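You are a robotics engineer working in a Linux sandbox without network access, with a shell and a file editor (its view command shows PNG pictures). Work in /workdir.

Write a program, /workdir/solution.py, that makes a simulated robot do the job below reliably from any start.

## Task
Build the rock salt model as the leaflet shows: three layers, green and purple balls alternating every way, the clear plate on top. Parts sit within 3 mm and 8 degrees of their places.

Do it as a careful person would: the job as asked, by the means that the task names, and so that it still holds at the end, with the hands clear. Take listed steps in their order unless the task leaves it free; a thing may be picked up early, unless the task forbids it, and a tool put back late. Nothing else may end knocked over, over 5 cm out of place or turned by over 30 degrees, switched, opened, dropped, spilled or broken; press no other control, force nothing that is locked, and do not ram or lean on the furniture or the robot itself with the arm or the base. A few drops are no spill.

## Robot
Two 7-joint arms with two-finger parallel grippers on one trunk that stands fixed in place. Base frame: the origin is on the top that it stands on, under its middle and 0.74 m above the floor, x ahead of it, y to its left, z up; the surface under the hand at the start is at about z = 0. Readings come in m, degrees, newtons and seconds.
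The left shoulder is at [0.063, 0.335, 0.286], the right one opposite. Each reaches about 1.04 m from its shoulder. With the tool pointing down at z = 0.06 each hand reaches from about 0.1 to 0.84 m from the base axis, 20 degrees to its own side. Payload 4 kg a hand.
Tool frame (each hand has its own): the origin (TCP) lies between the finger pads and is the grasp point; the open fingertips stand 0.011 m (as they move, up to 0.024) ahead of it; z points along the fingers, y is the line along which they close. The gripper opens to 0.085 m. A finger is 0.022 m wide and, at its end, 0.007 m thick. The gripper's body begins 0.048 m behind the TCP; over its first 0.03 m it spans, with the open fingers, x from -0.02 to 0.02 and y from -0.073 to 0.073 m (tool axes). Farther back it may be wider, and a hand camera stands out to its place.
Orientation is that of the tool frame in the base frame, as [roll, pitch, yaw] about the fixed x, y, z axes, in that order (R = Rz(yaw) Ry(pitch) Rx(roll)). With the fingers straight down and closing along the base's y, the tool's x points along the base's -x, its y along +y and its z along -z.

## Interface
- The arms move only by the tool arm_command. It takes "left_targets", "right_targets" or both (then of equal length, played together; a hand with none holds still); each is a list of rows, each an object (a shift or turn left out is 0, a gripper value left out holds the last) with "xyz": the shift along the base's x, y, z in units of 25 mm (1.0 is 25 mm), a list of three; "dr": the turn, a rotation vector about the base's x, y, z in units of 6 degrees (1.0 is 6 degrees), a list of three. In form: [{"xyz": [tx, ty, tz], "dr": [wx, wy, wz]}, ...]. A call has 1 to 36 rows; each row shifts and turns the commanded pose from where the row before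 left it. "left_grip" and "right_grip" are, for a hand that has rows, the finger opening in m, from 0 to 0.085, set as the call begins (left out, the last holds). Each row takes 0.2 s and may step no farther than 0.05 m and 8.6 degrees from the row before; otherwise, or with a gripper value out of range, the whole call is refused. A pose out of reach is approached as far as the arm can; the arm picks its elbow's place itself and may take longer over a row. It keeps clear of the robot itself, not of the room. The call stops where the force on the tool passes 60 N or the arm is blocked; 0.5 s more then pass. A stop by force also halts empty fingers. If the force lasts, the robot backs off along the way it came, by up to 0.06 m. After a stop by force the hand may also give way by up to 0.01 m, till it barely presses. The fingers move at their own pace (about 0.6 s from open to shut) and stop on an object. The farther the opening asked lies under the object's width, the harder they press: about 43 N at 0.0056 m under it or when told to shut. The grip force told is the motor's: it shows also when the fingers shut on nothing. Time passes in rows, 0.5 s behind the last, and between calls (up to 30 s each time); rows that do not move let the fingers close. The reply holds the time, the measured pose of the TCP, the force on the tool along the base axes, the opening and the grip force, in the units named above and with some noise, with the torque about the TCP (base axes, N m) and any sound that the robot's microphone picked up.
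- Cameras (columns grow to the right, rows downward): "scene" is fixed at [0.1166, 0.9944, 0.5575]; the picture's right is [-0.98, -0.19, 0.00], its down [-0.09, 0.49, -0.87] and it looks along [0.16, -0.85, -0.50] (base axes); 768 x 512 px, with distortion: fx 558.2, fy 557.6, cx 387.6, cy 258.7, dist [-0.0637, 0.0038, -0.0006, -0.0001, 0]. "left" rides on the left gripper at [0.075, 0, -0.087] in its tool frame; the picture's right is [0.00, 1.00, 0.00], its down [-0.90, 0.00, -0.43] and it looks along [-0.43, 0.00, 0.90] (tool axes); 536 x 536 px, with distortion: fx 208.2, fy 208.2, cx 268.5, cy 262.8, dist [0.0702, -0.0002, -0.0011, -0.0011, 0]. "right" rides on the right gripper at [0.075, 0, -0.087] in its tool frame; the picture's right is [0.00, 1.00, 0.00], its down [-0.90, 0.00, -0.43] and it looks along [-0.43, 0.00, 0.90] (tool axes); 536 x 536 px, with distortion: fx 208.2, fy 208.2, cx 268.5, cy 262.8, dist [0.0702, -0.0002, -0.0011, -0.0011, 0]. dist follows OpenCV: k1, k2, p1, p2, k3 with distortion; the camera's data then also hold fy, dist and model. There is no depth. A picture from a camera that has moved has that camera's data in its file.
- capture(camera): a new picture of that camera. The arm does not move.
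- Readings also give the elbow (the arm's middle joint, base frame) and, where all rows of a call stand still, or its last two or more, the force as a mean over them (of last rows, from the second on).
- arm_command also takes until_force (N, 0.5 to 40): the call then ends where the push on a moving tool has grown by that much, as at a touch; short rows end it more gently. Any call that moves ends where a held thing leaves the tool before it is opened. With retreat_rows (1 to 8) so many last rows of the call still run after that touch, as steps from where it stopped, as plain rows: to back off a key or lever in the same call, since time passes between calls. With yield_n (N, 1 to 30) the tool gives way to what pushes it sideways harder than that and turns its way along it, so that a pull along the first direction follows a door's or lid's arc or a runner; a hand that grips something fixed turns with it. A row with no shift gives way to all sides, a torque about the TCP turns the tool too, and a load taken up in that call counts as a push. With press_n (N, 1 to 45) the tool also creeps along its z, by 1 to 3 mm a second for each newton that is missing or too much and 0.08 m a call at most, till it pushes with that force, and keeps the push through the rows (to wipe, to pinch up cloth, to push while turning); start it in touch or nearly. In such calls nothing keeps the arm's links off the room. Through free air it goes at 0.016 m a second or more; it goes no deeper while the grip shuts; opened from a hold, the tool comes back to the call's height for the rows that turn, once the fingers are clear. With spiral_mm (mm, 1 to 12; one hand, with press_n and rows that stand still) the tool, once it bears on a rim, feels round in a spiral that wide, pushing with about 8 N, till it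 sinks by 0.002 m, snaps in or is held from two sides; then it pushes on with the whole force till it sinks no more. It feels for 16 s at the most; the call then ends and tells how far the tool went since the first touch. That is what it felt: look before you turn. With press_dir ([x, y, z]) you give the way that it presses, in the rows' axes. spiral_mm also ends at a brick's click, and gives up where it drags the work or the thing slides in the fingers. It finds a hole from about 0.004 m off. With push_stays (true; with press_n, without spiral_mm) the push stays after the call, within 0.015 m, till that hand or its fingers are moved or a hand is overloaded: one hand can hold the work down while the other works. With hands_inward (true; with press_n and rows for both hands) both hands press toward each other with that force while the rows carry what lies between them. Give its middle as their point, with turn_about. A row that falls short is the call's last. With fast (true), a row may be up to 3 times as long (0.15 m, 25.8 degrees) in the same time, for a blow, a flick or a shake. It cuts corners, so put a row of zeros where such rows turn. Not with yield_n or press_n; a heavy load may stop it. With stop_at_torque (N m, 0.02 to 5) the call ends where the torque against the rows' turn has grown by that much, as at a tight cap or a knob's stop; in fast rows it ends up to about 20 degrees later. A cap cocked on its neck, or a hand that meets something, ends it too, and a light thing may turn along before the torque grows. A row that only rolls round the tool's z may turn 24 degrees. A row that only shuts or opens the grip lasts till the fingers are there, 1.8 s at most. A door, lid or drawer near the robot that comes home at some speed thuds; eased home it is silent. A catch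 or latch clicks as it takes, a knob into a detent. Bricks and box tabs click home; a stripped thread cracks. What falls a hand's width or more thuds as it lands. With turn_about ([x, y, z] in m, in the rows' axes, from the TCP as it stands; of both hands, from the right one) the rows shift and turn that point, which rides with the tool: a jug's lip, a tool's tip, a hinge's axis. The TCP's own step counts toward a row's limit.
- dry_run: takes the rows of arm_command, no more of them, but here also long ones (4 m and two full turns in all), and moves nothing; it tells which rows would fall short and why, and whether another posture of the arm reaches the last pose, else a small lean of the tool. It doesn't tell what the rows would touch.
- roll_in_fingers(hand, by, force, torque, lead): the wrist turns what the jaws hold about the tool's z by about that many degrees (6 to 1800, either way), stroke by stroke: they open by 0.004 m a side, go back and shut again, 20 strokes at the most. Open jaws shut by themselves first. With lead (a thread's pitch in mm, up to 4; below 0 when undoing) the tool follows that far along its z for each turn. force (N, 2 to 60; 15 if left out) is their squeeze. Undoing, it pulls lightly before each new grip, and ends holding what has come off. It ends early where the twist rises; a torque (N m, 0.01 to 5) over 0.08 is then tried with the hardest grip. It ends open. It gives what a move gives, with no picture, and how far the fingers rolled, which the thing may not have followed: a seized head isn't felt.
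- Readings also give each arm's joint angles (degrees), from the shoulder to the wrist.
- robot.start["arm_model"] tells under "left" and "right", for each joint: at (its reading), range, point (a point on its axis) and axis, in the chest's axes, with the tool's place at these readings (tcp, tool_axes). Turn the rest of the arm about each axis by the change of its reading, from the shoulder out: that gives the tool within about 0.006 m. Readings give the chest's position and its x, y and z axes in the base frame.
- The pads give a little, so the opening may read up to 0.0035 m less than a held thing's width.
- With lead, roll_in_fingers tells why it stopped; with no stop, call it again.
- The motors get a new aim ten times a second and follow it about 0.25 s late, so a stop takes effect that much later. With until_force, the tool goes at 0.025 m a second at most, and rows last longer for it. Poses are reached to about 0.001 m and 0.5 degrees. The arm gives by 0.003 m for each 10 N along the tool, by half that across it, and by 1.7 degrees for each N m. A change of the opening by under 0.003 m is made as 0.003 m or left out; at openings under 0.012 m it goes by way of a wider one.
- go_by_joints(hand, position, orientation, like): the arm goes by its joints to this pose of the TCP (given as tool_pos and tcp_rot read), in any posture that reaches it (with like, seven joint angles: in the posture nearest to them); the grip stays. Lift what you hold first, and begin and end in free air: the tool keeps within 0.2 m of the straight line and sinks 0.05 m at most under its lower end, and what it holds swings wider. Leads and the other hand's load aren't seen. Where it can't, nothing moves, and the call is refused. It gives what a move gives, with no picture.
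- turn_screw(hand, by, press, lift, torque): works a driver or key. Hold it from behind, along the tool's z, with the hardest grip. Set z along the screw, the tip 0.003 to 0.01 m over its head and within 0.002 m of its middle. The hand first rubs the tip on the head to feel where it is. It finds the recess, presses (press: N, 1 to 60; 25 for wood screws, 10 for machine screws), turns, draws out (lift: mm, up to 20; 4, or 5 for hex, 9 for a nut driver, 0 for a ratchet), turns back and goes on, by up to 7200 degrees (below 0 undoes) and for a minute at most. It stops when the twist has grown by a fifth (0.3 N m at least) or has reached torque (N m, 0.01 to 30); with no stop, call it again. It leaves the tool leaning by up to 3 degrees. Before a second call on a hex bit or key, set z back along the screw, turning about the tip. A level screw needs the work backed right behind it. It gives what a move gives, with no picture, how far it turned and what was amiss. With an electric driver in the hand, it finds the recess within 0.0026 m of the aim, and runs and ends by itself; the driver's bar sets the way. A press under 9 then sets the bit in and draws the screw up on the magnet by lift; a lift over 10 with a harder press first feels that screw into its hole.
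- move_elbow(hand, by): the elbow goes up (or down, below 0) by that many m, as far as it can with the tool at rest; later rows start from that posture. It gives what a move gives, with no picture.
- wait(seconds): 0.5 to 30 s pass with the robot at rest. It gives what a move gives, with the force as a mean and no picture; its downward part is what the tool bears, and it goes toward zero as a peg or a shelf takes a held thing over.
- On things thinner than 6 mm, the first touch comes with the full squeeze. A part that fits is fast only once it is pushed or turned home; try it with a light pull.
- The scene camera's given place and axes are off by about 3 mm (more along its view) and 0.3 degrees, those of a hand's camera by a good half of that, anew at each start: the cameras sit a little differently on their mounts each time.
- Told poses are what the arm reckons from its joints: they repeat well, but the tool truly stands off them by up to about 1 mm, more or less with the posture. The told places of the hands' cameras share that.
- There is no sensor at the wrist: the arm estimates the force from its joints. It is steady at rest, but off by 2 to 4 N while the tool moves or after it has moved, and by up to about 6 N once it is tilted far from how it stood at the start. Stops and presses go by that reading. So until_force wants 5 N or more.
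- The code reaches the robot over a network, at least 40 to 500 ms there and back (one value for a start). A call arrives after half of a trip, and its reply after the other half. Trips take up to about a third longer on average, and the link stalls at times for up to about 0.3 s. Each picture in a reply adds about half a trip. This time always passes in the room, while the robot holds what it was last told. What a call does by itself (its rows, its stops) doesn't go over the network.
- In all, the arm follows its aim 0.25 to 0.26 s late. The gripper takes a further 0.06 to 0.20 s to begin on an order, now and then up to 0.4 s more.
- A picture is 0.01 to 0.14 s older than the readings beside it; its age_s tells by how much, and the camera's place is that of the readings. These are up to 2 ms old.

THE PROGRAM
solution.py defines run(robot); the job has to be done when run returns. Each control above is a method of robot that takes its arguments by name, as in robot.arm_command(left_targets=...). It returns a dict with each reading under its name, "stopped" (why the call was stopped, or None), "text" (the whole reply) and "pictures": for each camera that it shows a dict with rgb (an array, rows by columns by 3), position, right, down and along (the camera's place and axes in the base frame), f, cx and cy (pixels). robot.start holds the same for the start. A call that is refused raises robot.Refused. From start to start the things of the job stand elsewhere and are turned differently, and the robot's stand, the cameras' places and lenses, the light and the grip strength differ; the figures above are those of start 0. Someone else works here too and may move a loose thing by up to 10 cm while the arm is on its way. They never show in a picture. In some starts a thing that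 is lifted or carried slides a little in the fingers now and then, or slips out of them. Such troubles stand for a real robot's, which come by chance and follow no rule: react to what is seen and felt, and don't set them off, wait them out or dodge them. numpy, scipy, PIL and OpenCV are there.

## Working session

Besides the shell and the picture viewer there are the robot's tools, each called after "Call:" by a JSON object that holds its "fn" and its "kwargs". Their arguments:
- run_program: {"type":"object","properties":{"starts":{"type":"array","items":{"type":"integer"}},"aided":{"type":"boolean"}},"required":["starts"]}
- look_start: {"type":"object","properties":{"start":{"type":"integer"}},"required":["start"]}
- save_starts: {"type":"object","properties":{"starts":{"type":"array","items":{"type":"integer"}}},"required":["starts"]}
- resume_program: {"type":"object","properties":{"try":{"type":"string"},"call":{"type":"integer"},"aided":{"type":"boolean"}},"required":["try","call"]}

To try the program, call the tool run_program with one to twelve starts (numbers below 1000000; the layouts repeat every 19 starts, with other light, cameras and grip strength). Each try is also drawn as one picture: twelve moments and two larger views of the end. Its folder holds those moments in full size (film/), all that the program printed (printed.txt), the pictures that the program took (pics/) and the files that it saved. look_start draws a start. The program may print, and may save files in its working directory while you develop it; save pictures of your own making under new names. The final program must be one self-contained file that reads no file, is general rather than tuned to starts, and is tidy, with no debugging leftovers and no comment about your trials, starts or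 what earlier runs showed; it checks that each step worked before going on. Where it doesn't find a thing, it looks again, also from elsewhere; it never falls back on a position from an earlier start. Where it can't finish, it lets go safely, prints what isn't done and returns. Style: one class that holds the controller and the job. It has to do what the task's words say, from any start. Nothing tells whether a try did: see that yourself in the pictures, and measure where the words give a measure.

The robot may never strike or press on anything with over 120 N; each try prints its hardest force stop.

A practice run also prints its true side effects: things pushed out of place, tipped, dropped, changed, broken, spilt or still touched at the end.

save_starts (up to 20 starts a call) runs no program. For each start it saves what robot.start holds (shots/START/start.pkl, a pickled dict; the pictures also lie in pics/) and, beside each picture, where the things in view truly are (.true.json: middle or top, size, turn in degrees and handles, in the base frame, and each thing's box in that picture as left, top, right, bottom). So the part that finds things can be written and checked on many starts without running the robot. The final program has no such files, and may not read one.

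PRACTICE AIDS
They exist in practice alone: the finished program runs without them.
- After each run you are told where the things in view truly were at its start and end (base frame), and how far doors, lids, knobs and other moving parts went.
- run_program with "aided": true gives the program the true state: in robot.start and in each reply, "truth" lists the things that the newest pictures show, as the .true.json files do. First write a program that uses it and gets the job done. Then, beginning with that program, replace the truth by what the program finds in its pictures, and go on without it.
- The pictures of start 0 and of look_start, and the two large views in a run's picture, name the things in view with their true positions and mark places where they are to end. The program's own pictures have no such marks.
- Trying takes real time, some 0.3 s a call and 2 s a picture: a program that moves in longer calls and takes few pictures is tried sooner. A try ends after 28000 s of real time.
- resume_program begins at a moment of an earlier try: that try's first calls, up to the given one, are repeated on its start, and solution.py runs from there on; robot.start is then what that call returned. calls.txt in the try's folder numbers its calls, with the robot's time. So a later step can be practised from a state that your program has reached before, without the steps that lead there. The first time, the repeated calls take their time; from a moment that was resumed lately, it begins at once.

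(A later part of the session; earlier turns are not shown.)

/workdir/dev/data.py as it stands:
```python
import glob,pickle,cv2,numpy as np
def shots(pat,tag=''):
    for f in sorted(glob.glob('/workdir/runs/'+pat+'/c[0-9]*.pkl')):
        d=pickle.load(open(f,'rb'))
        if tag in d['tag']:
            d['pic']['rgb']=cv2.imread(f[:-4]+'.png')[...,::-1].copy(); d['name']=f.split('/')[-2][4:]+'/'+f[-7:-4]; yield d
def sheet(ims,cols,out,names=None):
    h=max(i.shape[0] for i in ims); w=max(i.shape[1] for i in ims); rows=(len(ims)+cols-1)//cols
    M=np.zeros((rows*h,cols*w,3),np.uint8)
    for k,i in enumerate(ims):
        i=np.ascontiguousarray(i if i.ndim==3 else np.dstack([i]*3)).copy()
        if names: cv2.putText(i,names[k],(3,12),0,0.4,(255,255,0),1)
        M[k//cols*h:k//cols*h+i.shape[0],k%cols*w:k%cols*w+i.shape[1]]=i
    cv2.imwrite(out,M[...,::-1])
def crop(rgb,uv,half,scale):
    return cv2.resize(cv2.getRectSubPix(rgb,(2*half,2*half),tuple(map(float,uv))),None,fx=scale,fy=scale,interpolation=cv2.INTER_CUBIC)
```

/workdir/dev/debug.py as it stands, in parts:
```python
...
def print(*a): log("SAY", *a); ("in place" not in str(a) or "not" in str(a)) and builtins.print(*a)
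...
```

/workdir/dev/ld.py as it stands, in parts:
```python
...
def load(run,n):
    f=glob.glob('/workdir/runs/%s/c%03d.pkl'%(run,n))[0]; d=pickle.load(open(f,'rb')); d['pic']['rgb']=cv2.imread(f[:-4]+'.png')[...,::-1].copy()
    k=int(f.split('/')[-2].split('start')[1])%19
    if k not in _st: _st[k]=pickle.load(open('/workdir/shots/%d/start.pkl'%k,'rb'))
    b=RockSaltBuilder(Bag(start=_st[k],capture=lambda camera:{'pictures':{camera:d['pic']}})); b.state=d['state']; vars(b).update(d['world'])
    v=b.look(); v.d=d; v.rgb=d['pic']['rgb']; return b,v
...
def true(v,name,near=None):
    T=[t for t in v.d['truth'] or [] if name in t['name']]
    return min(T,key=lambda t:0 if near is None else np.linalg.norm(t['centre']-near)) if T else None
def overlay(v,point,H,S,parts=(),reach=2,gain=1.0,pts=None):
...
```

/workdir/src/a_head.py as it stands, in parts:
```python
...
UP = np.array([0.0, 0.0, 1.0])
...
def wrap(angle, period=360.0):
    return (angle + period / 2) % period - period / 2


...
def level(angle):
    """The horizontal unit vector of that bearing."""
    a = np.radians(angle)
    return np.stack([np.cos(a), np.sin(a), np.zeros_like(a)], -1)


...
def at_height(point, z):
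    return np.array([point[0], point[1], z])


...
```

```bash
cd /workdir && sed -n 1,300p src/f_job.py
```

```text
# ---------------------------------------------------------------- the controller and the job

class RockSaltBuilder:
    """Works with one hand at a time, and keeps a model of the table that each picture brings up to date."""

    def __init__(self, robot):
        self.robot, self.state = robot, robot.start
        self.arms = {hand: arm_geometry(robot.start, hand) for hand in HANDS}
        self.mounts = {}
        self.hand = None
        self.held = None  # the part in the hand, in the tool frame
        self.leaflet = self.base = None
        self.boards, self.loose, self.setbacks = [], [], []
        self.stacks, self.capped = np.zeros(4, int), False
        self.unsure = True  # whether the whole table wants looking over

    # ------------------------------------------------------------ the job

    def run(self):
        try:
            for hand in sorted(HANDS, key=lambda hand: -abs(self.pose(hand)[1])):
                self.take_over(hand)
            self.build()
            if self.held:
                self.put_down()
            self.park()
        except self.robot.Refused as refusal:
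            print("The robot refused a move:", refusal)
        if self.capped:
            print("The model is built.")
        else:
            print(f"Not done: {4 * LAYERS - self.stacks.sum()} balls and the top plate are not on the rods.")

    def build(self):
        fruitless = 0
        for _ in range(120):
            if self.capped or fruitless > 5:
                return
            if self.unsure:
                self.survey(TOURS[fruitless % len(TOURS)])
            plans = [self.plan_grasp(part) for part in self.loose if self.base and part.kind in self.wanted()]
            plan = min(filter(None, plans), key=lambda plan: plan.cost, default=None)
            if not plan:
                self.unsure, fruitless = True, fruitless + 1
            elif self.pick(plan):
                fruitless = 0
                self.install()
                if self.held and not self.put_down():
                    return

    def open_rods(self, kind):
        """The rods on which the layer being built still lacks a ball of that colour."""
        layer = self.stacks.min()
        return [rod for rod in range(4) if self.stacks[rod] == layer < LAYERS and colour_at(rod, layer) == kind]

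    def wanted(self):
        return [colour for colour in COLOURS if self.open_rods(colour)] or ["plate"]

    def pick(self, plan):
        """Takes a part up, measuring it anew from above, from close by and from between the fingers."""
        part = plan.part
        self.take_over(plan.hand)
        if not self.travel(raised(drawn_back(plan.pose, HOVER), TRANSIT), grip=2 * RADIUS[part.kind] + GAP):
            return self.give_way(plan)
        views = [self.look()]
        self.take_stock(views, around(part.centre, 0.2))
        if not any(other is part for other in self.loose) or not self.measure(part, views):
            self.forget(part)
            return False
        fresh = self.plan_grasp(part, like=plan)
        if not fresh or fresh.cost > plan.cost + 0.5:
            return False
        for back in (HOVER, 0.0):
            plan, point = fresh, grip_point(part)
            if not (self.go(drawn_back(plan.pose, HOVER), still=2 * bool(back))
                    and (back or self.go(plan.pose, step=0.005, still=1, careful=True))):
                return self.give_way(plan)
            views.append(self.look())
            if not self.measure(part, views):
                return self.give_way(plan)
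            fresh = self.plan_grasp(part, like=plan) if back else plan
            if not fresh:
                return self.give_way(plan)
        shift = grip_point(part) - point
        if np.linalg.norm(shift) > 0.006:
            return self.give_way(plan)
        self.align(shifted(plan.pose, shift))
        self.set_grip(2 * RADIUS[part.kind] - SQUEEZE)
        self.hold(part)
        self.held.centre[1] = 0.0
        self.forget(part)
        if self.holding():
            self.go(shifted(self.pose(), 0.02 * UP), step=0.01) and self.go(raised(self.pose(), TRANSIT))
        return self.holding() or self.give_way(plan)

    def install(self):
        """Lowers the part in the hand over its rod or rods, lets it go, and sees that it sits."""
        plan, misses = None, 0
        for _ in range(14):
            plan = plan and self.plan_install(like=plan) or self.plan_install()
            if not plan or misses == len(NUDGES):
                return
            self.travel(plan.over)
            if not self.holding():
                return
            view = self.look()
            self.measure_held(view)
            if not (self.locate_base([view], around(self.base.centre, 0.2)) or self.search_base()):
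                self.unsure = True
                return
            plan = self.plan_install(like=plan)
            if not plan or pose_gap(plan.over, self.pose()) > (0.004,) or pose_gap(plan.over, self.pose())[1] > 4:
                continue
            nudge = spin(plan.over[3]) @ [*NUDGES[misses], 0.0]
            self.align(shifted(plan.over, nudge))
            if self.thread(plan, nudge):
                self.release()
                return self.confirm(plan)
            misses += 1

    def thread(self, plan, nudge):
        """Lowers the part gently; if it does not go over the rod, takes it back up."""
        start = self.pose()
        down = self.go(shifted(plan.pose, nudge), step=0.004, careful=True)
        for _ in range(2):
            if not down and self.holding() and self.pose()[2] < plan.over[2] - 0.026:
                down = self.go(make_pose(at_height(self.pose(), plan.pose[2]), *plan.pose[3:]), step=0.003, careful=True)
        if not self.held or not self.holding():
            return True
        if down or self.pose()[2] < plan.pose[2] + (0.002 if plan.rod is None else 0.02):
            base = fit_base(self.look(), self.base, self.stacks)
            if base and apart(base.centre, self.base.centre) < 0.006:
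                self.base = base
                return True
        self.go(raised(self.pose(), start[2]), step=0.01)
        return False

    def confirm(self, plan):
        """Looks at the model from a little aside to see whether the part just released is on it."""
        above = raised(self.pose(), TRANSIT)
        self.go(shifted(self.pose(), 0.03 * UP), step=0.01)
        asides = np.array([[shifted(above, level(above[3]) * step)] for step in (0.05, 0.025, 0.0)])
        best, _ = cheapest(self.arms[self.hand], asides, np.array([0.0, 0.3, 0.6]), gripper_spheres(WIDE), self.solids())
        self.go(above)
        self.go(above if best is None else asides[best, 0], grip=WIDE, still=2)
        view = self.look()
        if plan.rod is None:
            self.capped = self.shows_plate(view)
            seated = self.capped
        else:
            more = self.stacks + (np.arange(4) == plan.rod)
            base = fit_base(view, self.base, more) or self.base
            seated = shows_more(view, base, self.stacks, plan.rod) > 0
            self.stacks = more if seated else self.stacks
        self.unsure = self.unsure or not seated
        print(f"{plan.kind}: {'in place' if seated else 'not seen in place'}")

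    def put_down(self):
        """Stands the part in the hand on a free spot, from where it can be taken from straight above."""
        plan = None
        for _ in range(6):
            plan = plan or self.plan_put_down()
            if not plan:
                return False
            self.travel(raised(plan.pose, TRANSIT))
            if not self.holding():
                return True
            view = self.look()
            self.measure_held(view)
            self.take_stock([view], around(plan.spot, 0.2))
            plan = self.plan_put_down(like=plan)
            if not plan:
                continue
            self.go(raised(plan.pose, TRANSIT))
            self.go(shifted(plan.pose, 0.07 * UP), still=1)
            self.go(shifted(plan.pose, 0.008 * UP), step=0.005, careful=True)
            self.go(plan.pose, step=0.002, careful=True)
            if self.holding() and self.pose()[2] > plan.pose[2] + 0.005:
                self.setbacks.append((plan.spot, plan.pose[3]))
                self.go(raised(self.pose(), TRANSIT))
                plan = None
                continue
            if self.held:
                self.loose.append(self.carried())
            self.release()
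            self.withdraw()
            return True
        return False

    def give_way(self, plan):
        """Backs off from a grasp that went wrong, and makes the same grasp less attractive."""
        self.setbacks.append((plan.part.centre, plan.pose[3]))
        self.withdraw()
        return False

    def forget(self, part):
        self.loose = [other for other in self.loose if other is not part]

    # ------------------------------------------------------------ plans

    def solids(self, without=None):
        capsules = self.robot_capsules()
        slabs = [(board, BOARD_HALF, BOARD_TOP) for board in self.boards]
        for board in self.boards:
            capsules += [(peg, peg + PEG_TOP * UP, 0.003) for peg in board.centre + PEGS @ spin(board.yaw).T]
        if self.base:
            slabs.append((self.base, BASE_HALF + 0.001, BASE_TOP))
            for rod, foot in enumerate(rod_feet(self.base)):
                capsules.append((foot, foot + (ROD_TOP - ROD_RADIUS) * UP, ROD_RADIUS))
                capsules += [(seat(self.base, rod, layer),) * 2 + (RADIUS[colour_at(rod, layer)],) for layer in range(self.stacks[rod])]
        for part in self.loose:
            if part is not without:
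                capsules += part_capsules(part)
            elif part.kind == "plate":
                slabs.append((Bag(centre=part.centre, yaw=bearing(part.axes[:, 0])), PLATE_HALF, PLATE_THICK - 0.002))
        return Bag(capsules=capsules, slabs=slabs, leaflet=self.leaflet)

    def robot_capsules(self):
        """The stand, the shoulders and the arm that is not at work."""
        capsules = [(np.zeros(3), 0.07 * UP, 0.055), (np.array([-0.035, 0, 0.1]), np.array([-0.135, 0, 0.7]), 0.03)]
        for hand, arm in self.arms.items():
            capsules += [(at_height(arm.shoulder, 0.0), arm.shoulder, 0.055), (arm.shoulder, arm.shoulder, 0.072)]
            if hand != self.hand and abs(self.pose(hand)[1]) > 0.5:
                pose = self.pose(hand)
                joints = [arm.shoulder, np.array(self.state[hand + "_elbow"]), drawn_back(pose, arm.links[2])[:3], pose[:3]]
                capsules += [(a, b, 0.07) for a, b in zip(joints, joints[1:])]
        return capsules

    def reluctance(self, point, headings):
        """The cost of trying again where, and how, it went wrong before."""
        return sum((0.15 + 0.5 * (np.abs(wrap(headings - heading)) < 25)) * (apart(point, place) < 0.02)
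                   for place, heading in self.setbacks)

    def plan_grasp(self, part, like=None):
        point, axis = grip_point(part), part.axes[:, 2]
        standing = axis[2] > 0.8
        headings = np.arange(0.0, 360.0, 15.0) if standing else bearing(axis) + np.array([0.0, 180.0])
        options = np.array([[*point, heading, lean, 0.0, depth, lean_cost + depth_cost] for heading in headings
                            for lean, lean_cost in (STANDING_LEANS if standing else LYING_LEANS).items()
                            for depth, depth_cost in DEPTHS.items()])
        if like:
            options = options[(np.abs(wrap(options[:, 3] - like.pose[3])) < (1 if standing else 25)) & (options[:, 4] == like.pose[4])]
            if not len(options):
                return None
        poses = drawn_back(options[:, :6], FINGER_AHEAD - options[:, 6:7])
        hovers = drawn_back(poses, HOVER)
        routes = np.stack([poses, drawn_back(poses, HOVER / 3), hovers, raised(hovers, 0.16), raised(hovers, TRANSIT),
                           shifted(poses, 0.02 * UP), shifted(poses, 0.07 * UP), raised(poses, TRANSIT)], 1)
        plans, working = [], self.hand
        for self.hand in [like.hand] if like else HANDS:
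            here, arm = self.pose(), self.arms[self.hand]
            costs = (options[:, 7] + self.reluctance(point, poses[:, 3]) + 0.2 * np.abs(wrap(poses[:, 3] - here[3])) / 180
                     + 0.3 * apart(point, here[:3]) + 0.3 * (self.hand != working) + (apart(self.base.centre, arm.shoulder) > 0.68))
            best, cost = cheapest(arm, routes, costs, gripper_spheres(2 * RADIUS[part.kind] + GAP), self.solids(without=part))
            if best is not None:
                plans.append(Bag(part=part, hand=self.hand, pose=poses[best], cost=cost))
        self.hand = working
        return min(plans, key=lambda plan: plan.cost, default=None)

    def placing(self, points, axes):
        """Tool poses that bring the part in the hand to those points with those axes."""
        turns = axes @ self.held.axes.T
        return pose_of(points - turns @ self.held.centre, turns)

    def plan_install(self, like=None):
        kind, base = self.held.kind, self.base
        if angle_between(self.held.axes[:, 2], -UP) > 15:
            return None
        if kind == "plate":
            options = [(None, turn, at_height(base.centre, PLATE_SEAT + 0.0003), 0.0) for turn in range(0, 360, 90)]
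        else:
            low = LOWEST - self.held.centre[2]
            options = [(rod, turn, np.maximum(seat(base, rod, self.stacks[rod]) + 0.001 * UP, [-1, -1, low]),
                        0.5 * abs(wrap(turn - 45 - 90 * rod)) / 180) for rod in self.open_rods(kind) for turn in range(0, 360, 15)]
        options = [option for option in options if not like or option[:2] == (like.rod, like.turn)]
        rods, turns, points, costs = zip(*options)
        poses = self.placing(np.array(points), spin(base.yaw + np.array(turns)))
        rise = ROD_TOP + 0.015 + (0.0 if kind == "plate" else SLEEVE_HALF) - np.array(points)[:, 2:]
        routes = np.stack([shifted(poses, k * rise * UP) for k in (0, 0.3, 0.6, 1)], 1)
        best, _ = cheapest(self.arms[self.hand], routes, np.array(costs), gripper_spheres(2 * RADIUS[kind] + GAP), self.solids())
        return None if best is None else Bag(kind=kind, rod=rods[best], turn=turns[best], pose=poses[best], over=routes[best, -1])

    def plan_put_down(self, like=None):
        kind, solids = self.held.kind, self.solids()
        spots = np.array([like.spot] if like else [[x, y, 0.0] for x in np.arange(0.18, 0.45, 0.03) for y in np.arange(-0.45, 0.46, 0.03)])
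        room = distances(spots + 0.012 * UP, solids) - (0.06 if kind == "plate" else 0.035)
        reach = np.array([apart(spots, arm.shoulder) for arm in self.arms.values()])
        usable = (room > 0) & (reach.min(0) > 0.18) & (np.abs(reach - 0.45) < 0.18).any(0)
        rests = {"plate": [(np.eye(3), 0.0, 0.0)]}.get(kind, [(np.eye(3), SLEEVE_HALF, 0.0), (part_axes(level(0.0), level(90.0)), RADIUS[kind], 3.0)])
        options = [(spot, yaw, k, cost + 12 * max(0.035 - free, 0)) for spot, free in zip(spots[usable], room[usable])
                   for yaw in ([like.yaw] if like else np.arange(0.0, 360.0, 20.0))
                   for k, (_, _, cost) in enumerate(rests) if not like or k == like.rest]
        if not options:
            return None
        spots, yaws, ways, costs = map(np.array, zip(*options))
        axes, heights = (np.array([rest[k] for rest in rests])[ways] for k in (0, 1))
        poses = self.placing(spots + (heights[:, None] - 0.0005) * UP, spin(yaws) @ axes)
        away = drawn_back(poses, 0.04)
```

```bash
cd /workdir && sed -n 300,600p src/f_job.py; cat dev/debug.py dev/ld.py
```

```text
        away = drawn_back(poses, 0.04)
        routes = np.stack([poses, shifted(poses, 0.03 * UP), shifted(poses, 0.09 * UP), raised(poses, TRANSIT), away, raised(away, TRANSIT)], 1)
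        costs = costs + self.reluctance(spots, poses[:, 3]) + 0.5 * apart(spots, self.pose()[:3]) + 0.2 * np.abs(wrap(poses[:, 3] - self.pose()[3])) / 180
        best, _ = cheapest(self.arms[self.hand], routes, costs, gripper_spheres(2 * RADIUS[kind] + GAP), solids)
        return None if best is None else Bag(spot=spots[best], yaw=yaws[best], rest=ways[best], pose=poses[best])

    def plan_travel(self, goal):
        """The shortest way to a pose high over the table that the arm can follow without touching anything."""
        arm, here, solids = self.arms[self.hand], self.pose(), self.solids()
        twist = self.state[self.hand + "_joint angles"][6] * arm.twist_sign
        carried = np.vstack([gripper_spheres(self.width()), *([part_spheres(self.held)] if self.held else [])])
        best = None, np.inf
        for z in (0.0, 0.27, HIGH) if self.leaflet and self.base else (HIGH,):
            for turns in (-360, 0, 360):
                end = make_pose(goal[:3], here[3] + wrap(goal[3] - here[3]) + turns, *goal[4:])
                a, b = raised(here, z), raised(end, z)
                for middle in (line(a, b), swing(arm, a, b)):
                    path = np.vstack([line(here, a)[:-1] if a[2] > here[2] else middle[:0], middle, line(b, end)[1:] if b[2] > end[2] else middle[:0]])
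                    limb = posture(arm, path)
                    if abs(np.unwrap(limb.twist[::-1], period=360)[-1] - twist) > 180:
                        continue
                    centres, radii = limb_spheres(arm, path, carried)
                    gaps, slack = (distances(centres, solids) - radii).min(1), ease(limb)
                    cost = (len(path) + 2e4 * max(min(0.012, gaps[0], gaps[-1]) - gaps.min(), 0)
                            + 5 * max(min(0, slack[0], slack[-1]) - slack.min(), 0))
                    if cost < best[1]:
                        best = path, cost
        return best[0]

    # ------------------------------------------------------------ seeing

    def look(self):
        picture = self.robot.capture(camera=self.hand)["pictures"][self.hand]
        near = mounted(make_view(picture, self.pose(), self.width()), self.mounts.get(self.hand, np.zeros(6)))
        held = [(a, b, radius + 0.003) for a, b, radius in part_capsules(self.carried())] if self.held else []
        view = hiding(near, self.robot_capsules() + held)
        view.hand, view.near = self.hand, near
        if self.leaflet:
            paint(view, view.clear, leaflet_face(self.leaflet), 0)
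        return view

    def survey(self, tour):
        """Looks the whole table over with both hands, and builds the model of it anew."""
        self.leaflet, views = None, []
        for hand in sorted(HANDS, key=lambda hand: hand != self.hand):
            self.take_over(hand)
            for station in tour:
                self.travel(self.station(*station), grip=WIDE)
                views.append(self.look())
        self.leaflet = next(iter(spot_leaflet(views)), None)
        for view in views if self.leaflet else ():
            paint(view, view.clear, leaflet_face(self.leaflet), 0)
        self.boards, self.loose = [], []
        if not (self.take_stock(views, AREA) and self.leaflet):
            self.loose = []
            return
        for hand in sorted(HANDS, key=lambda hand: hand != self.hand):
            if hand not in self.mounts and not self.stacks.any():
                self.take_over(hand)
                self.calibrate([view for view in views if view.hand == hand])
        self.unsure = False

    def calibrate(self, views):
        """Finds how the camera sits on the hand, from pictures of the base taken from several sides."""
        shoulder = self.arms[self.hand].shoulder
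        for _ in range(2):
            azimuth, reach = bearing(self.base.centre - shoulder), apart(self.base.centre, shoulder)
            above = at_height(shoulder + level(azimuth) * np.clip(reach, 0.25, 0.62), TRANSIT)
            for turn in (-120.0, 0.0, 120.0):
                self.travel(make_pose(above, azimuth + SIDE[self.hand] * turn))
                views.append(self.look())
            self.locate_base(views[-1:], around(self.base.centre, 0.2))
            agreeing = [view for view in views if (base := fit_base(view, self.base, self.stacks)) and apart(base.centre, self.base.centre) < 0.012]
            if len(agreeing) >= 4:
                self.mounts[self.hand] = fit_mount(agreeing, self.base).x[3:]
                return

    def locate_base(self, views, area):
        """Measures the base where it was, or else seeks it in that area; tells whether it was seen."""
        def guesses():
            yield from [self.base] if self.base else []
            for place in spot_bases(views, area):
                yaw = self.base.yaw if self.base else place.yaw
                for turn in sorted(wrap(place.yaw - yaw + 90.0 * np.arange(4)), key=abs)[:2]:
                    yield Bag(centre=place.centre, yaw=yaw + turn)

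        for guess in guesses():
            for view in sorted(views, key=lambda view: -np.mean([exposure(view, foot) for foot in rod_feet(guess)]))[:2]:
                base = fit_base(view, guess, self.stacks)
                if base:
                    self.base = base
                    self.loose = [part for part in self.loose if apart(rod_feet(base), part.centre).min() > 0.015]
                    return True
        return False

    def search_base(self):
        """Looks for the base from higher up, towards several sides."""
        here = self.pose()
        azimuth = bearing(here[:3] - self.arms[self.hand].shoulder)
        for turn in (0.0, 120.0, -120.0):
            self.travel(make_pose(at_height(here, HIGH), azimuth + turn))
            if self.locate_base([self.look()], AREA):
                return True
        return False

    def take_stock(self, views, area):
        """Brings the model up to date inside that area; tells whether the base was seen."""
        def best_view(point):
            return max(views, key=lambda view: exposure(view, point))

        base_seen = self.locate_base(views, area)
        for place in spot_boards(views, area):
            others = [board for board in self.boards if apart(board.centre, place.centre) > 0.105]
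            board = fit_board(best_view(place.centre), place)
            if board or len(others) == len(self.boards):
                self.boards = others + [board or place]
        if self.base:
            rods = [(foot + BASE_TOP * UP, foot + top * UP, radius) for foot in rod_feet(self.base)
                    for top, radius in ((BASE_TOP, DOT_RADIUS + 0.004), (ROD_TOP, 0.005))]
            views = [hiding(view, rods + stack_capsules(self.base, self.stacks)) for view in views]
        for kind in RADIUS:
            places = spot_plates(views, area) if kind == "plate" else spot_balls(views, kind, area)
            for part in [part for part in self.loose if part.kind == kind]:
                view = best_view(part.centre)
                seen_at = on_ray(view, part.centre, PLATE_THICK if kind == "plate" else SLEEVE_HALF)
                others = [place for place in places if apart(place.centre, seen_at) > 0.01]
                in_sight = exposure(view, part.centre) > 0.7 and (np.abs(part.centre[:2] - area.mean(0)) < np.ptp(area, axis=0) / 2 - 0.04).all()
                if len(others) == len(places) and in_sight and not self.measure(part, [view]):
                    self.forget(part)
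                places = others
            for place in places:
                z = self.support(place.centre) if kind == "plate" else SLEEVE_HALF
                part = Bag(kind=kind, centre=at_height(place.centre, z), axes=spin(place.yaw))
                if self.measure(part, [best_view(part.centre)]):
                    self.loose = [other for other in self.loose if other.kind != kind or apart(other.centre, part.centre) > 0.018] + [part]
        return base_seen

    def support(self, point):
        """The height of the surface under a point."""
        return max([top for slab, half, top in self.solids().slabs
                    if (np.abs((point - slab.centre) @ spin(slab.yaw))[:2] < half).all()], default=0.0)

    def measure(self, part, views):
        """Places a loose part by pictures, of which the last is the closest; tells whether it is there."""
        view = views[-1]
        if part.kind == "plate":
            fit = fit_plate([view], part.centre, part.axes, [0.005, 0.005, 1e-5, 0.01, 0.01, 8], (7, 4, 2))
            if fit.share < 0.45 or fit.count < 30:
                return False
            part.centre, part.axes = fit.centre, fit.axes
            return True
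        fit = fit_sphere([view], part.kind, part.centre, [0.008] * 3, (7, 3))
        if fit.share < 0.5 or fit.count < 10:
            return False
        axis = fit_axis(view, part.kind, fit.centre, UP, 90.0)
        if axis[2] > 0.8:
            axis = UP
        height = SLEEVE_HALF if axis is UP else RADIUS[part.kind]
        z = fit_sphere(views, part.kind, fit.centre, [0.008] * 3, (4, 2), axis).centre[2]
        centre = min((on_ray(view, fit.centre, floor + height) for floor in (0.0, BOARD_TOP, BASE_TOP)),
                     key=lambda centre: ((centre[2] - z) / 0.006) ** 2 + 4 * (abs(self.support(centre) + height - centre[2]) > 0.001))
        part.centre = fit_sphere(views[-2:], part.kind, centre, [0.003, 0.003, 1e-5], (2,), axis).centre
        part.axes = part_axes(axis, level(bearing(axis) + 90.0))
        return True

    def measure_held(self, view):
        """Sees whether the part has slid or turned between the fingers."""
        part, view = self.carried(), view.near
        if part.kind == "plate":
            fit = fit_plate([view], part.centre, part.axes, [0.002, 0.002, 0.003, 3, 3, 3], (9, 4, 2))
        else:
            fit = fit_sphere([view], part.kind, part.centre, [0.003] * 3, (10, 5, 2))
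        if fit.share < 0.4:
            return
        # Distance is seen less well than direction, so a change in it counts only along with one in direction.
        sight, shift = unit(part.centre - view.origin), fit.centre - part.centre
        aside = shift - sight * dot(shift, sight)
        part.centre = part.centre + aside + sight * np.clip(dot(shift, sight), *np.linalg.norm(aside) * np.array([-1.4, 1.4]))
        if part.kind == "plate":
            part.axes = fit.axes
        else:
            axis = fit_axis(view, part.kind, fit.centre, part.axes[:, 2], 45.0)
            if angle_between(axis, part.axes[:, 2]) > 3:
                part.axes = part_axes(axis, part.axes[:, 1])
        self.hold(part)

    def shows_plate(self, view):
        seat_centre = at_height(self.base.centre, PLATE_SEAT)
        fit = fit_plate([view], seat_centre, spin(self.base.yaw), [0.002, 0.002, 0.002, 2, 2, 2], (6, 3, 2))
        return bool(fit.share > 0.35 and np.linalg.norm(fit.centre - seat_centre) < 0.006)

    # ------------------------------------------------------------ moving

    def pose(self, hand=None):
        hand = hand or self.hand
        axes = Rotation.from_euler("xyz", self.state[hand + "_tcp_rot"], degrees=True).as_matrix()
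        return pose_of(np.array(self.state[hand + "_tool_pos"]), axes)

    def width(self):
        return self.state[self.hand + "_width"]

    def station(self, x, y, z, heading):
        return make_pose([x, y * SIDE[self.hand], z], heading * SIDE[self.hand])

    def follow(self, path, grip=None, still=0, careful=False):
        """Plays a path, then that many rows at rest; tells whether the hand got to its end."""
        turns = Rotation.from_matrix(tool_axes(path))
        shifts, spins = np.diff(path[:, :3], axis=0) / 0.025, (turns[1:] * turns[:-1].inv()).as_rotvec(degrees=True) / 6
        rows = [{"xyz": shift.tolist(), "dr": turn.tolist()} for shift, turn in zip(shifts, spins)]
        rows += [{"xyz": [0.0, 0.0, 0.0]}] * still
        options = {"until_force": TOUCH} if careful else {}
        if grip is not None:
            options[self.hand + "_grip"] = float(grip)
        for first in range(0, len(rows), 36):
            self.state = self.robot.arm_command(**{self.hand + "_targets": rows[first:first + 36]}, **options)
            distance, angle = pose_gap(self.pose(), path[min(first + 36, len(path) - 1)])
            if self.state["stopped"] or distance > 0.01 or angle > 5:
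                return False
        return True

    def go(self, goal, step=0.035, **options):
        here = self.pose()
        return self.follow(line(here, make_pose(goal[:3], here[3] + wrap(goal[3] - here[3]), *goal[4:]), step), **options)

    def align(self, goal):
        """Takes out what is left between the measured pose and the goal."""
        for _ in range(3):
            distance, angle = pose_gap(self.pose(), goal)
            if distance > 0.0004 or angle > 0.6:
                self.go(goal, still=1)

    def travel(self, goal, grip=None):
        for _ in range(2):
            if self.follow(self.plan_travel(goal), grip=grip, still=2):
                return True
            if self.held and not self.holding():
                return False
        return False

    def withdraw(self):
        """Takes the open hand back the way it came, and up."""
        if self.pose()[2] < TRANSIT - 0.03:
            self.go(drawn_back(self.pose(), 0.04), step=0.012)
        self.go(raised(self.pose(), TRANSIT))

    def park(self):
        self.travel(self.station(*PARK), grip=None if self.held else WIDE)

    def take_over(self, hand):
        """Makes that hand the one at work, with the other out of its way."""
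        if self.hand not in (None, hand):
            self.park()
        self.hand = hand

        self.follow(np.array([self.pose()] * 2), grip=opening, still=3)

    def release(self):
        if self.held:
            self.set_grip(2 * RADIUS[self.held.kind] + GAP)
        self.held = None

    def hold(self, part):
        pose = self.pose()
        axes = tool_axes(pose).T
        self.held = Bag(kind=part.kind, centre=axes @ (part.centre - pose[:3]), axes=axes @ part.axes)
        if part.kind != "plate":
            axis = self.held.axes[:, 2]
            self.held.axes = part_axes(axis * np.sign(dot(axis, [0.6, 0.0, -0.8])), [0.0, -1.0, 0.0])

    def carried(self):
        """The part in the hand, in the base frame."""
        pose = self.pose()
        axes = tool_axes(pose)
        return Bag(kind=self.held.kind, centre=pose[:3] + axes @ self.held.centre, axes=axes @ self.held.axes)

    def holding(self):
        """Whether the part is still between the fingers; if it is gone, the table wants looking over."""
        if self.held and (abs(self.width() - 2 * RADIUS[self.held.kind] + 0.001) > 0.004 or "left the" in (self.state["stopped"] or "")):
            print(f"{self.held.kind}: not held")
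            self.release()
            self.unsure = True
        return bool(self.held)


def run(robot):
    RockSaltBuilder(robot).run()


# ---- development logging
import builtins, pickle, time as _time, traceback
_f = open("log.txt", "w")
np.set_printoptions(suppress=True, linewidth=250, precision=4)
def log(*a): builtins.print(*a, file=_f, flush=True)
def print(*a): log("SAY", *a); ("in place" not in str(a) or "not" in str(a)) and builtins.print(*a)
def _fmt(v):
    if isinstance(v, Bag): return "{" + " ".join(f"{k}={_fmt(x)}" for k, x in vars(v).items() if k in ("kind","hand","pose","cost","rod","turn","centre","yaw","rest","part")) + (" ax=%s"%np.round(v.axes[:,2],2) if hasattr(v,"kind") and hasattr(v,"axes") else "") + "}"
    if isinstance(v, np.ndarray): return "[" + " ".join("%.4f" % x if abs(x) < 1 else "%.1f" % x for x in v.ravel()[:9]) + "]"
    if isinstance(v, float): return "%.3f" % v
    return str(v)
class _Robot:
    def __init__(s, r): s.r = r; s.start = r.start; s.Refused = r.Refused; s.calls = 0; s.n = 0
    def __getattr__(s, k):
        def f(**a):
            s.calls += 1; o = getattr(s.r, k)(**a)
            if k == "capture":
                b = s.b; s.n += 1; h = a["camera"]; pic = dict(o["pictures"][h]); rgb = pic.pop("rgb")
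                cv2.imwrite(f"c{s.n:03d}.png", rgb[..., ::-1])
                pickle.dump(dict(pic=pic, hand=h, tag=[x.name for x in traceback.extract_stack()][-3], truth=o.get("truth"), state={k: v for k, v in b.state.items() if k not in ("pictures", "truth")},
                                 world={k: getattr(b, k) for k in ("mounts","held","leaflet","base","boards","loose","stacks","hand")}), open(f"c{s.n:03d}.pkl", "wb"))
                s.truth = o.get("truth"); log(f"  #{s.calls} pic {s.n}")
            return o
        return f
class Debug(RockSaltBuilder):
    def follow(s, path, grip=None, still=0, careful=False):
        ok = super().follow(path, grip, still, careful); o = s.state; h = s.hand
        e = s.pose() - path[-1]; e[3] = wrap(e[3]); q = posture(s.arms[h], path[-1])
        log(f"  #{s.robot.calls} t{o['t']:.0f}", h[0], "c" if careful else "m", len(path) - 1, _fmt(path[-1]), "err", np.round(e[:3] * 1000, 1), np.round(e[3:], 1), "F", o[h + "_force"], "w", o[h + "_width"],
            "J", np.round(o[h + "_joint angles"]).astype(int), "de %.2f" % np.linalg.norm(o[h + "_elbow"] - q.elbow), "" if ok else "FAIL " + str(o["stopped"])[:150])
        return ok
def _wrap(name, after):
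    base = getattr(RockSaltBuilder, name)
    def f(s, *a, **k):
        r = base(s, *a, **k); after(s, r, *a, **k); return r
    setattr(Debug, name, f)
def _true(s, part):
    T = [t for t in getattr(s.robot, "truth", None) or [] if part.kind in t["name"]]
    if not T: return ""
    t = min(T, key=lambda t: np.linalg.norm(t["centre"] - part.centre)); return "true-est %s tilt %s" % (np.round((t["centre"] - part.centre) * 1000, 1), t["tilt"])
_caller = lambda: traceback.extract_stack()[-4].name
_wrap("measure", lambda s, r, p, v: (_caller() == "pick" or not r) and log("measure", r, _fmt(p), _true(s, p)))
_wrap("measure_held", lambda s, r, v: log("held", _fmt(s.held), _true(s, s.carried())))
_wrap("hold", lambda s, r, p: _caller() == "pick" and log("hold", _fmt(s.held)))
_wrap("locate_base", lambda s, r, v, a: log("base", r, _fmt(s.base)))
_wrap("survey", lambda s, r, t: log("SURVEY", _fmt(s.leaflet), _fmt(s.base), *map(_fmt, s.boards), "\n   ", "\n    ".join(map(_fmt, s.loose)), "\n", s.mounts))
_wrap("plan_install", lambda s, r, like=None: (not like or not r) and log("plan_install", _fmt(r)))
_wrap("plan_put_down", lambda s, r, like=None: log("plan_put_down", _fmt(r)))
_wrap("give_way", lambda s, r, p: log("GIVE WAY"))
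_wrap("thread", lambda s, r, p, n: log("thread" if r else "MISS", n))
_pick = RockSaltBuilder.pick
Debug.pick = lambda s, plan: (log("PICK", _fmt(plan), s.stacks), _pick(s, plan))[1]
_more = shows_more
def shows_more(*a):
    r = _more(*a); log("shows_more %.2f" % r); return r
def run(robot):
    r = _Robot(robot); r.b = Debug(r)
    try: r.b.run()
    except Exception: log(traceback.format_exc()); raise
    log("END calls", r.calls, "pics", r.n, "cpu %.0f" % _time.process_time())
import sys,time,glob,pickle; sys.path.insert(0,'/workdir/dev')
from data import *
exec(''.join(open(f).read() for f in sorted(glob.glob('/workdir/src/[a-z]_*.py'))))
np.set_printoptions(precision=2,suppress=True,linewidth=200)
_st={}
def load(run,n):
    f=glob.glob('/workdir/runs/%s/c%03d.pkl'%(run,n))[0]; d=pickle.load(open(f,'rb')); d['pic']['rgb']=cv2.imread(f[:-4]+'.png')[...,::-1].copy()
    k=int(f.split('/')[-2].split('start')[1])%19
    if k not in _st: _st[k]=pickle.load(open('/workdir/shots/%d/start.pkl'%k,'rb'))
    b=RockSaltBuilder(Bag(start=_st[k],capture=lambda camera:{'pictures':{camera:d['pic']}})); b.state=d['state']; vars(b).update(d['world'])
    v=b.look(); v.d=d; v.rgb=d['pic']['rgb']; return b,v
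def frames(run,tag=''):
    for f in sorted(glob.glob('/workdir/runs/%s/c[0-9]*.pkl'%run)):
        if tag in pickle.load(open(f,'rb'))['tag']: yield f.split('/')[-2],int(f.split('/')[-1][1:-4])
def true(v,name,near=None):
    T=[t for t in v.d['truth'] or [] if name in t['name']]
    return min(T,key=lambda t:0 if near is None else np.linalg.norm(t['centre']-near)) if T else None
def overlay(v,point,H,S,parts=(),reach=2,gain=1.0,pts=None):
    uv=project(v,point); im=crop(np.clip(v.rgb*gain,0,255).astype(np.uint8),uv,H,S); P=lambda q:tuple(np.round((q-uv+H)*S-.5).astype(int))
    for p in parts:
        e=find_edges(*p,reach)
        for q,qq,ok,ex in zip(project(p[0],p[1]),e.pixels,e.found,e.exposed):
            if q[0]<-5e3: continue
            cv2.circle(im,P(q),1,(255,0,0) if ex else (0,0,255),-1)
            if ok: cv2.circle(im,P(qq),1,(255,255,0),-1)
    if pts is not None:
        for q in project(v,pts): cv2.circle(im,P(q),1,(0,255,255),-1)
    return im
```

```bash
cd /workdir && cat > dev/t2.py <<'EOF'
from ld import *
b,v=load('007_start3',20); print(v.d['truth'][:30])
EOF
python dev/t2.py | cut -c1-2500; cat dev/data.py
```

```text
[{'name': 'lattice base', 'centre': [0.359, 0.066, 0.083], 'size': [0.13, 0.13, 0.166], 'yaw': 173.0, 'tilt': 0, 'foot_top_z': [0.0, 0.166]}, {'name': 'green chloride ball', 'centre': [0.207, -0.075, 0.022], 'size': [0.032, 0.032, 0.044], 'yaw': 110.0, 'tilt': 0, 'foot_top_z': [0.0, 0.044]}, {'name': 'purple sodium ball', 'centre': [0.221, -0.212, 0.022], 'size': [0.022, 0.022, 0.044], 'yaw': -11.0, 'tilt': 0, 'foot_top_z': [0.0, 0.044]}, {'name': 'green chloride ball', 'centre': [0.196, -0.131, 0.022], 'size': [0.032, 0.032, 0.044], 'yaw': 6.0, 'tilt': 0, 'foot_top_z': [0.0, 0.044]}, {'name': 'purple sodium ball', 'centre':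 [0.394, -0.152, 0.022], 'size': [0.022, 0.022, 0.044], 'yaw': 60.0, 'tilt': 0, 'foot_top_z': [0.0, 0.044]}, {'name': 'purple sodium ball', 'centre': [0.182, -0.204, 0.022], 'size': [0.022, 0.022, 0.044], 'yaw': -112.0, 'tilt': 0, 'foot_top_z': [0.0, 0.044]}, {'name': 'green chloride ball', 'centre': [0.333, -0.047, 0.015], 'size': [0.032, 0.032, 0.044], 'yaw': 1.0, 'tilt': 90, 'foot_top_z': [-0.004, 0.035]}, {'name': 'purple sodium ball', 'centre': [0.389, 0.395, 0.022], 'size': [0.022, 0.022, 0.044], 'yaw': 57.0, 'tilt': 0, 'foot_top_z': [0.0, 0.044]}, {'name': 'green chloride ball', 'centre': [0.38, 0.207, 0.022], 'size': [0.032, 0.032, 0.044], 'yaw': -90.0, 'tilt': 0, 'foot_top_z': [0.0, 0.044]}, {'name': 'green chloride ball', 'centre': [0.383, 0.085, 0.042], 'size': [0.032, 0.032, 0.044], 'yaw': 74.0, 'tilt': 0, 'foot_top_z': [0.02, 0.064]}, {'name': 'purple sodium ball', 'centre': [0.288, 0.39, 0.022], 'size': [0.022, 0.022, 0.044], 'yaw': 1.0, 'tilt': 0, 'foot_top_z': [0.0, 0.044]}, {'name': 'green chloride ball', 'centre': [0.169, 0.115, 0.022], 'size': [0.032, 0.032, 0.044], 'yaw': -173.0, 'tilt': 0, 'foot_top_z': [0.0, 0.044]}, {'name': 'purple sodium ball', 'centre': [0.17, 0.049, 0.022], 'size': [0.022, 0.022, 0.044], 'yaw': 95.0, 'tilt': 0, 'foot_top_z': [0.0, 0.044]}, {'name': 'top plate', 'centre': [0.304, -0.381, 0.014], 'size': [0.068, 0.068, 0.027], 'yaw': 64.0, 'tilt': 0, 'foot_top_z': [0.0, 0.027]}, {'name': 'peg board', 'centre': [0.295, 0.29, 0.014], 'size': [0.17, 0.11, 0.028], 'yaw': -90.0, 'tilt': 0, 'foot_top_z': [0.0, 0.028]}, {'name': 'leaflet', 'centre': [0.576, 0.142, 0.133], 'size': [0.42, 0.193, 0.265], 'yaw': -83.0, 'tilt': 0, 'foot_top_z': [0.0, 0.265]}]
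import glob,pickle,cv2,numpy as np
def shots(pat,tag=''):
    for f in sorted(glob.glob('/workdir/runs/'+pat+'/c[0-9]*.pkl')):
        d=pickle.load(open(f,'rb'))
        if tag in d['tag']:
            d['pic']['rgb']=cv2.imread(f[:-4]+'.png')[...,::-1].copy(); d['name']=f.split('/')[-2][4:]+'/'+f[-7:-4]; yield d
def sheet(ims,cols,out,names=None):
    h=max(i.shape[0] for i in ims); w=max(i.shape[1] for i in ims); rows=(len(ims)+cols-1)//cols
    M=np.zeros((rows*h,cols*w,3),np.uint8)
    for k,i in enumerate(ims):
        i=np.ascontiguousarray(i if i.ndim==3 else np.dstack([i]*3)).copy()
        if names: cv2.putText(i,names[k],(3,12),0,0.4,(255,255,0),1)
        M[k//cols*h:k//cols*h+i.shape[0],k%cols*w:k%cols*w+i.shape[1]]=i
    cv2.imwrite(out,M[...,::-1])
def crop(rgb,uv,half,scale):
    return cv2.resize(cv2.getRectSubPix(rgb,(2*half,2*half),tuple(map(float,uv))),None,fx=scale,fy=scale,interpolation=cv2.INTER_CUBIC)
```

```bash
cd /workdir && cat > dev/t2.py <<'EOF'
from ld import *
ims=[];names=[]
for run,n in (('007_start2',43),('007_start2',49),('007_start2',50),('007_start3',49)):
    b,v=load(run,n); t=true(v,'base'); 
    yaw=b.base.yaw+wrap(t['yaw']-b.base.yaw,90); print(run,n,v.d['tag'],b.stacks,b.base.centre*1000,b.base.yaw,t['centre'],yaw, v.origin)
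    c=at_height(t['centre'],0)
    cs=np.array([c+level(yaw+45+90*k)*0.065*2**.5 for k in range(5)])
    pts=np.vstack([np.linspace(cs[k],cs[k+1],8)+z*UP for k in range(4) for z in (0,0.02)])
    ims.append(overlay(v,c+0.02*UP,80,4,gain=1.6,pts=pts)); names.append(f'{run} {n}')
sheet(ims,2,'/tmp/a.png',names)
EOF
python dev/t2.py
```

```text
007_start2 43 install [1 1 1 1] [448.61  -2.33   0.  ] 100.7511333399883 [0.447, -0.004, 0.083] 101.0 [ 0.39 -0.09  0.3 ]
007_start2 49 install [1 2 1 1] [452.14  -3.32   0.  ] 102.96463769410101 [0.447, -0.004, 0.083] 101.0 [0.51 0.09 0.31]
007_start2 50 install [1 2 1 1] [452.72  -3.66   0.  ] 100.58899452470574 [0.447, -0.004, 0.083] 101.0 [0.51 0.08 0.31]
007_start3 49 thread [1 2 1 1] [357.82  66.41   0.  ] 173.57638989856778 [0.359, 0.066, 0.083] 173.0 [0.38 0.03 0.21]
```

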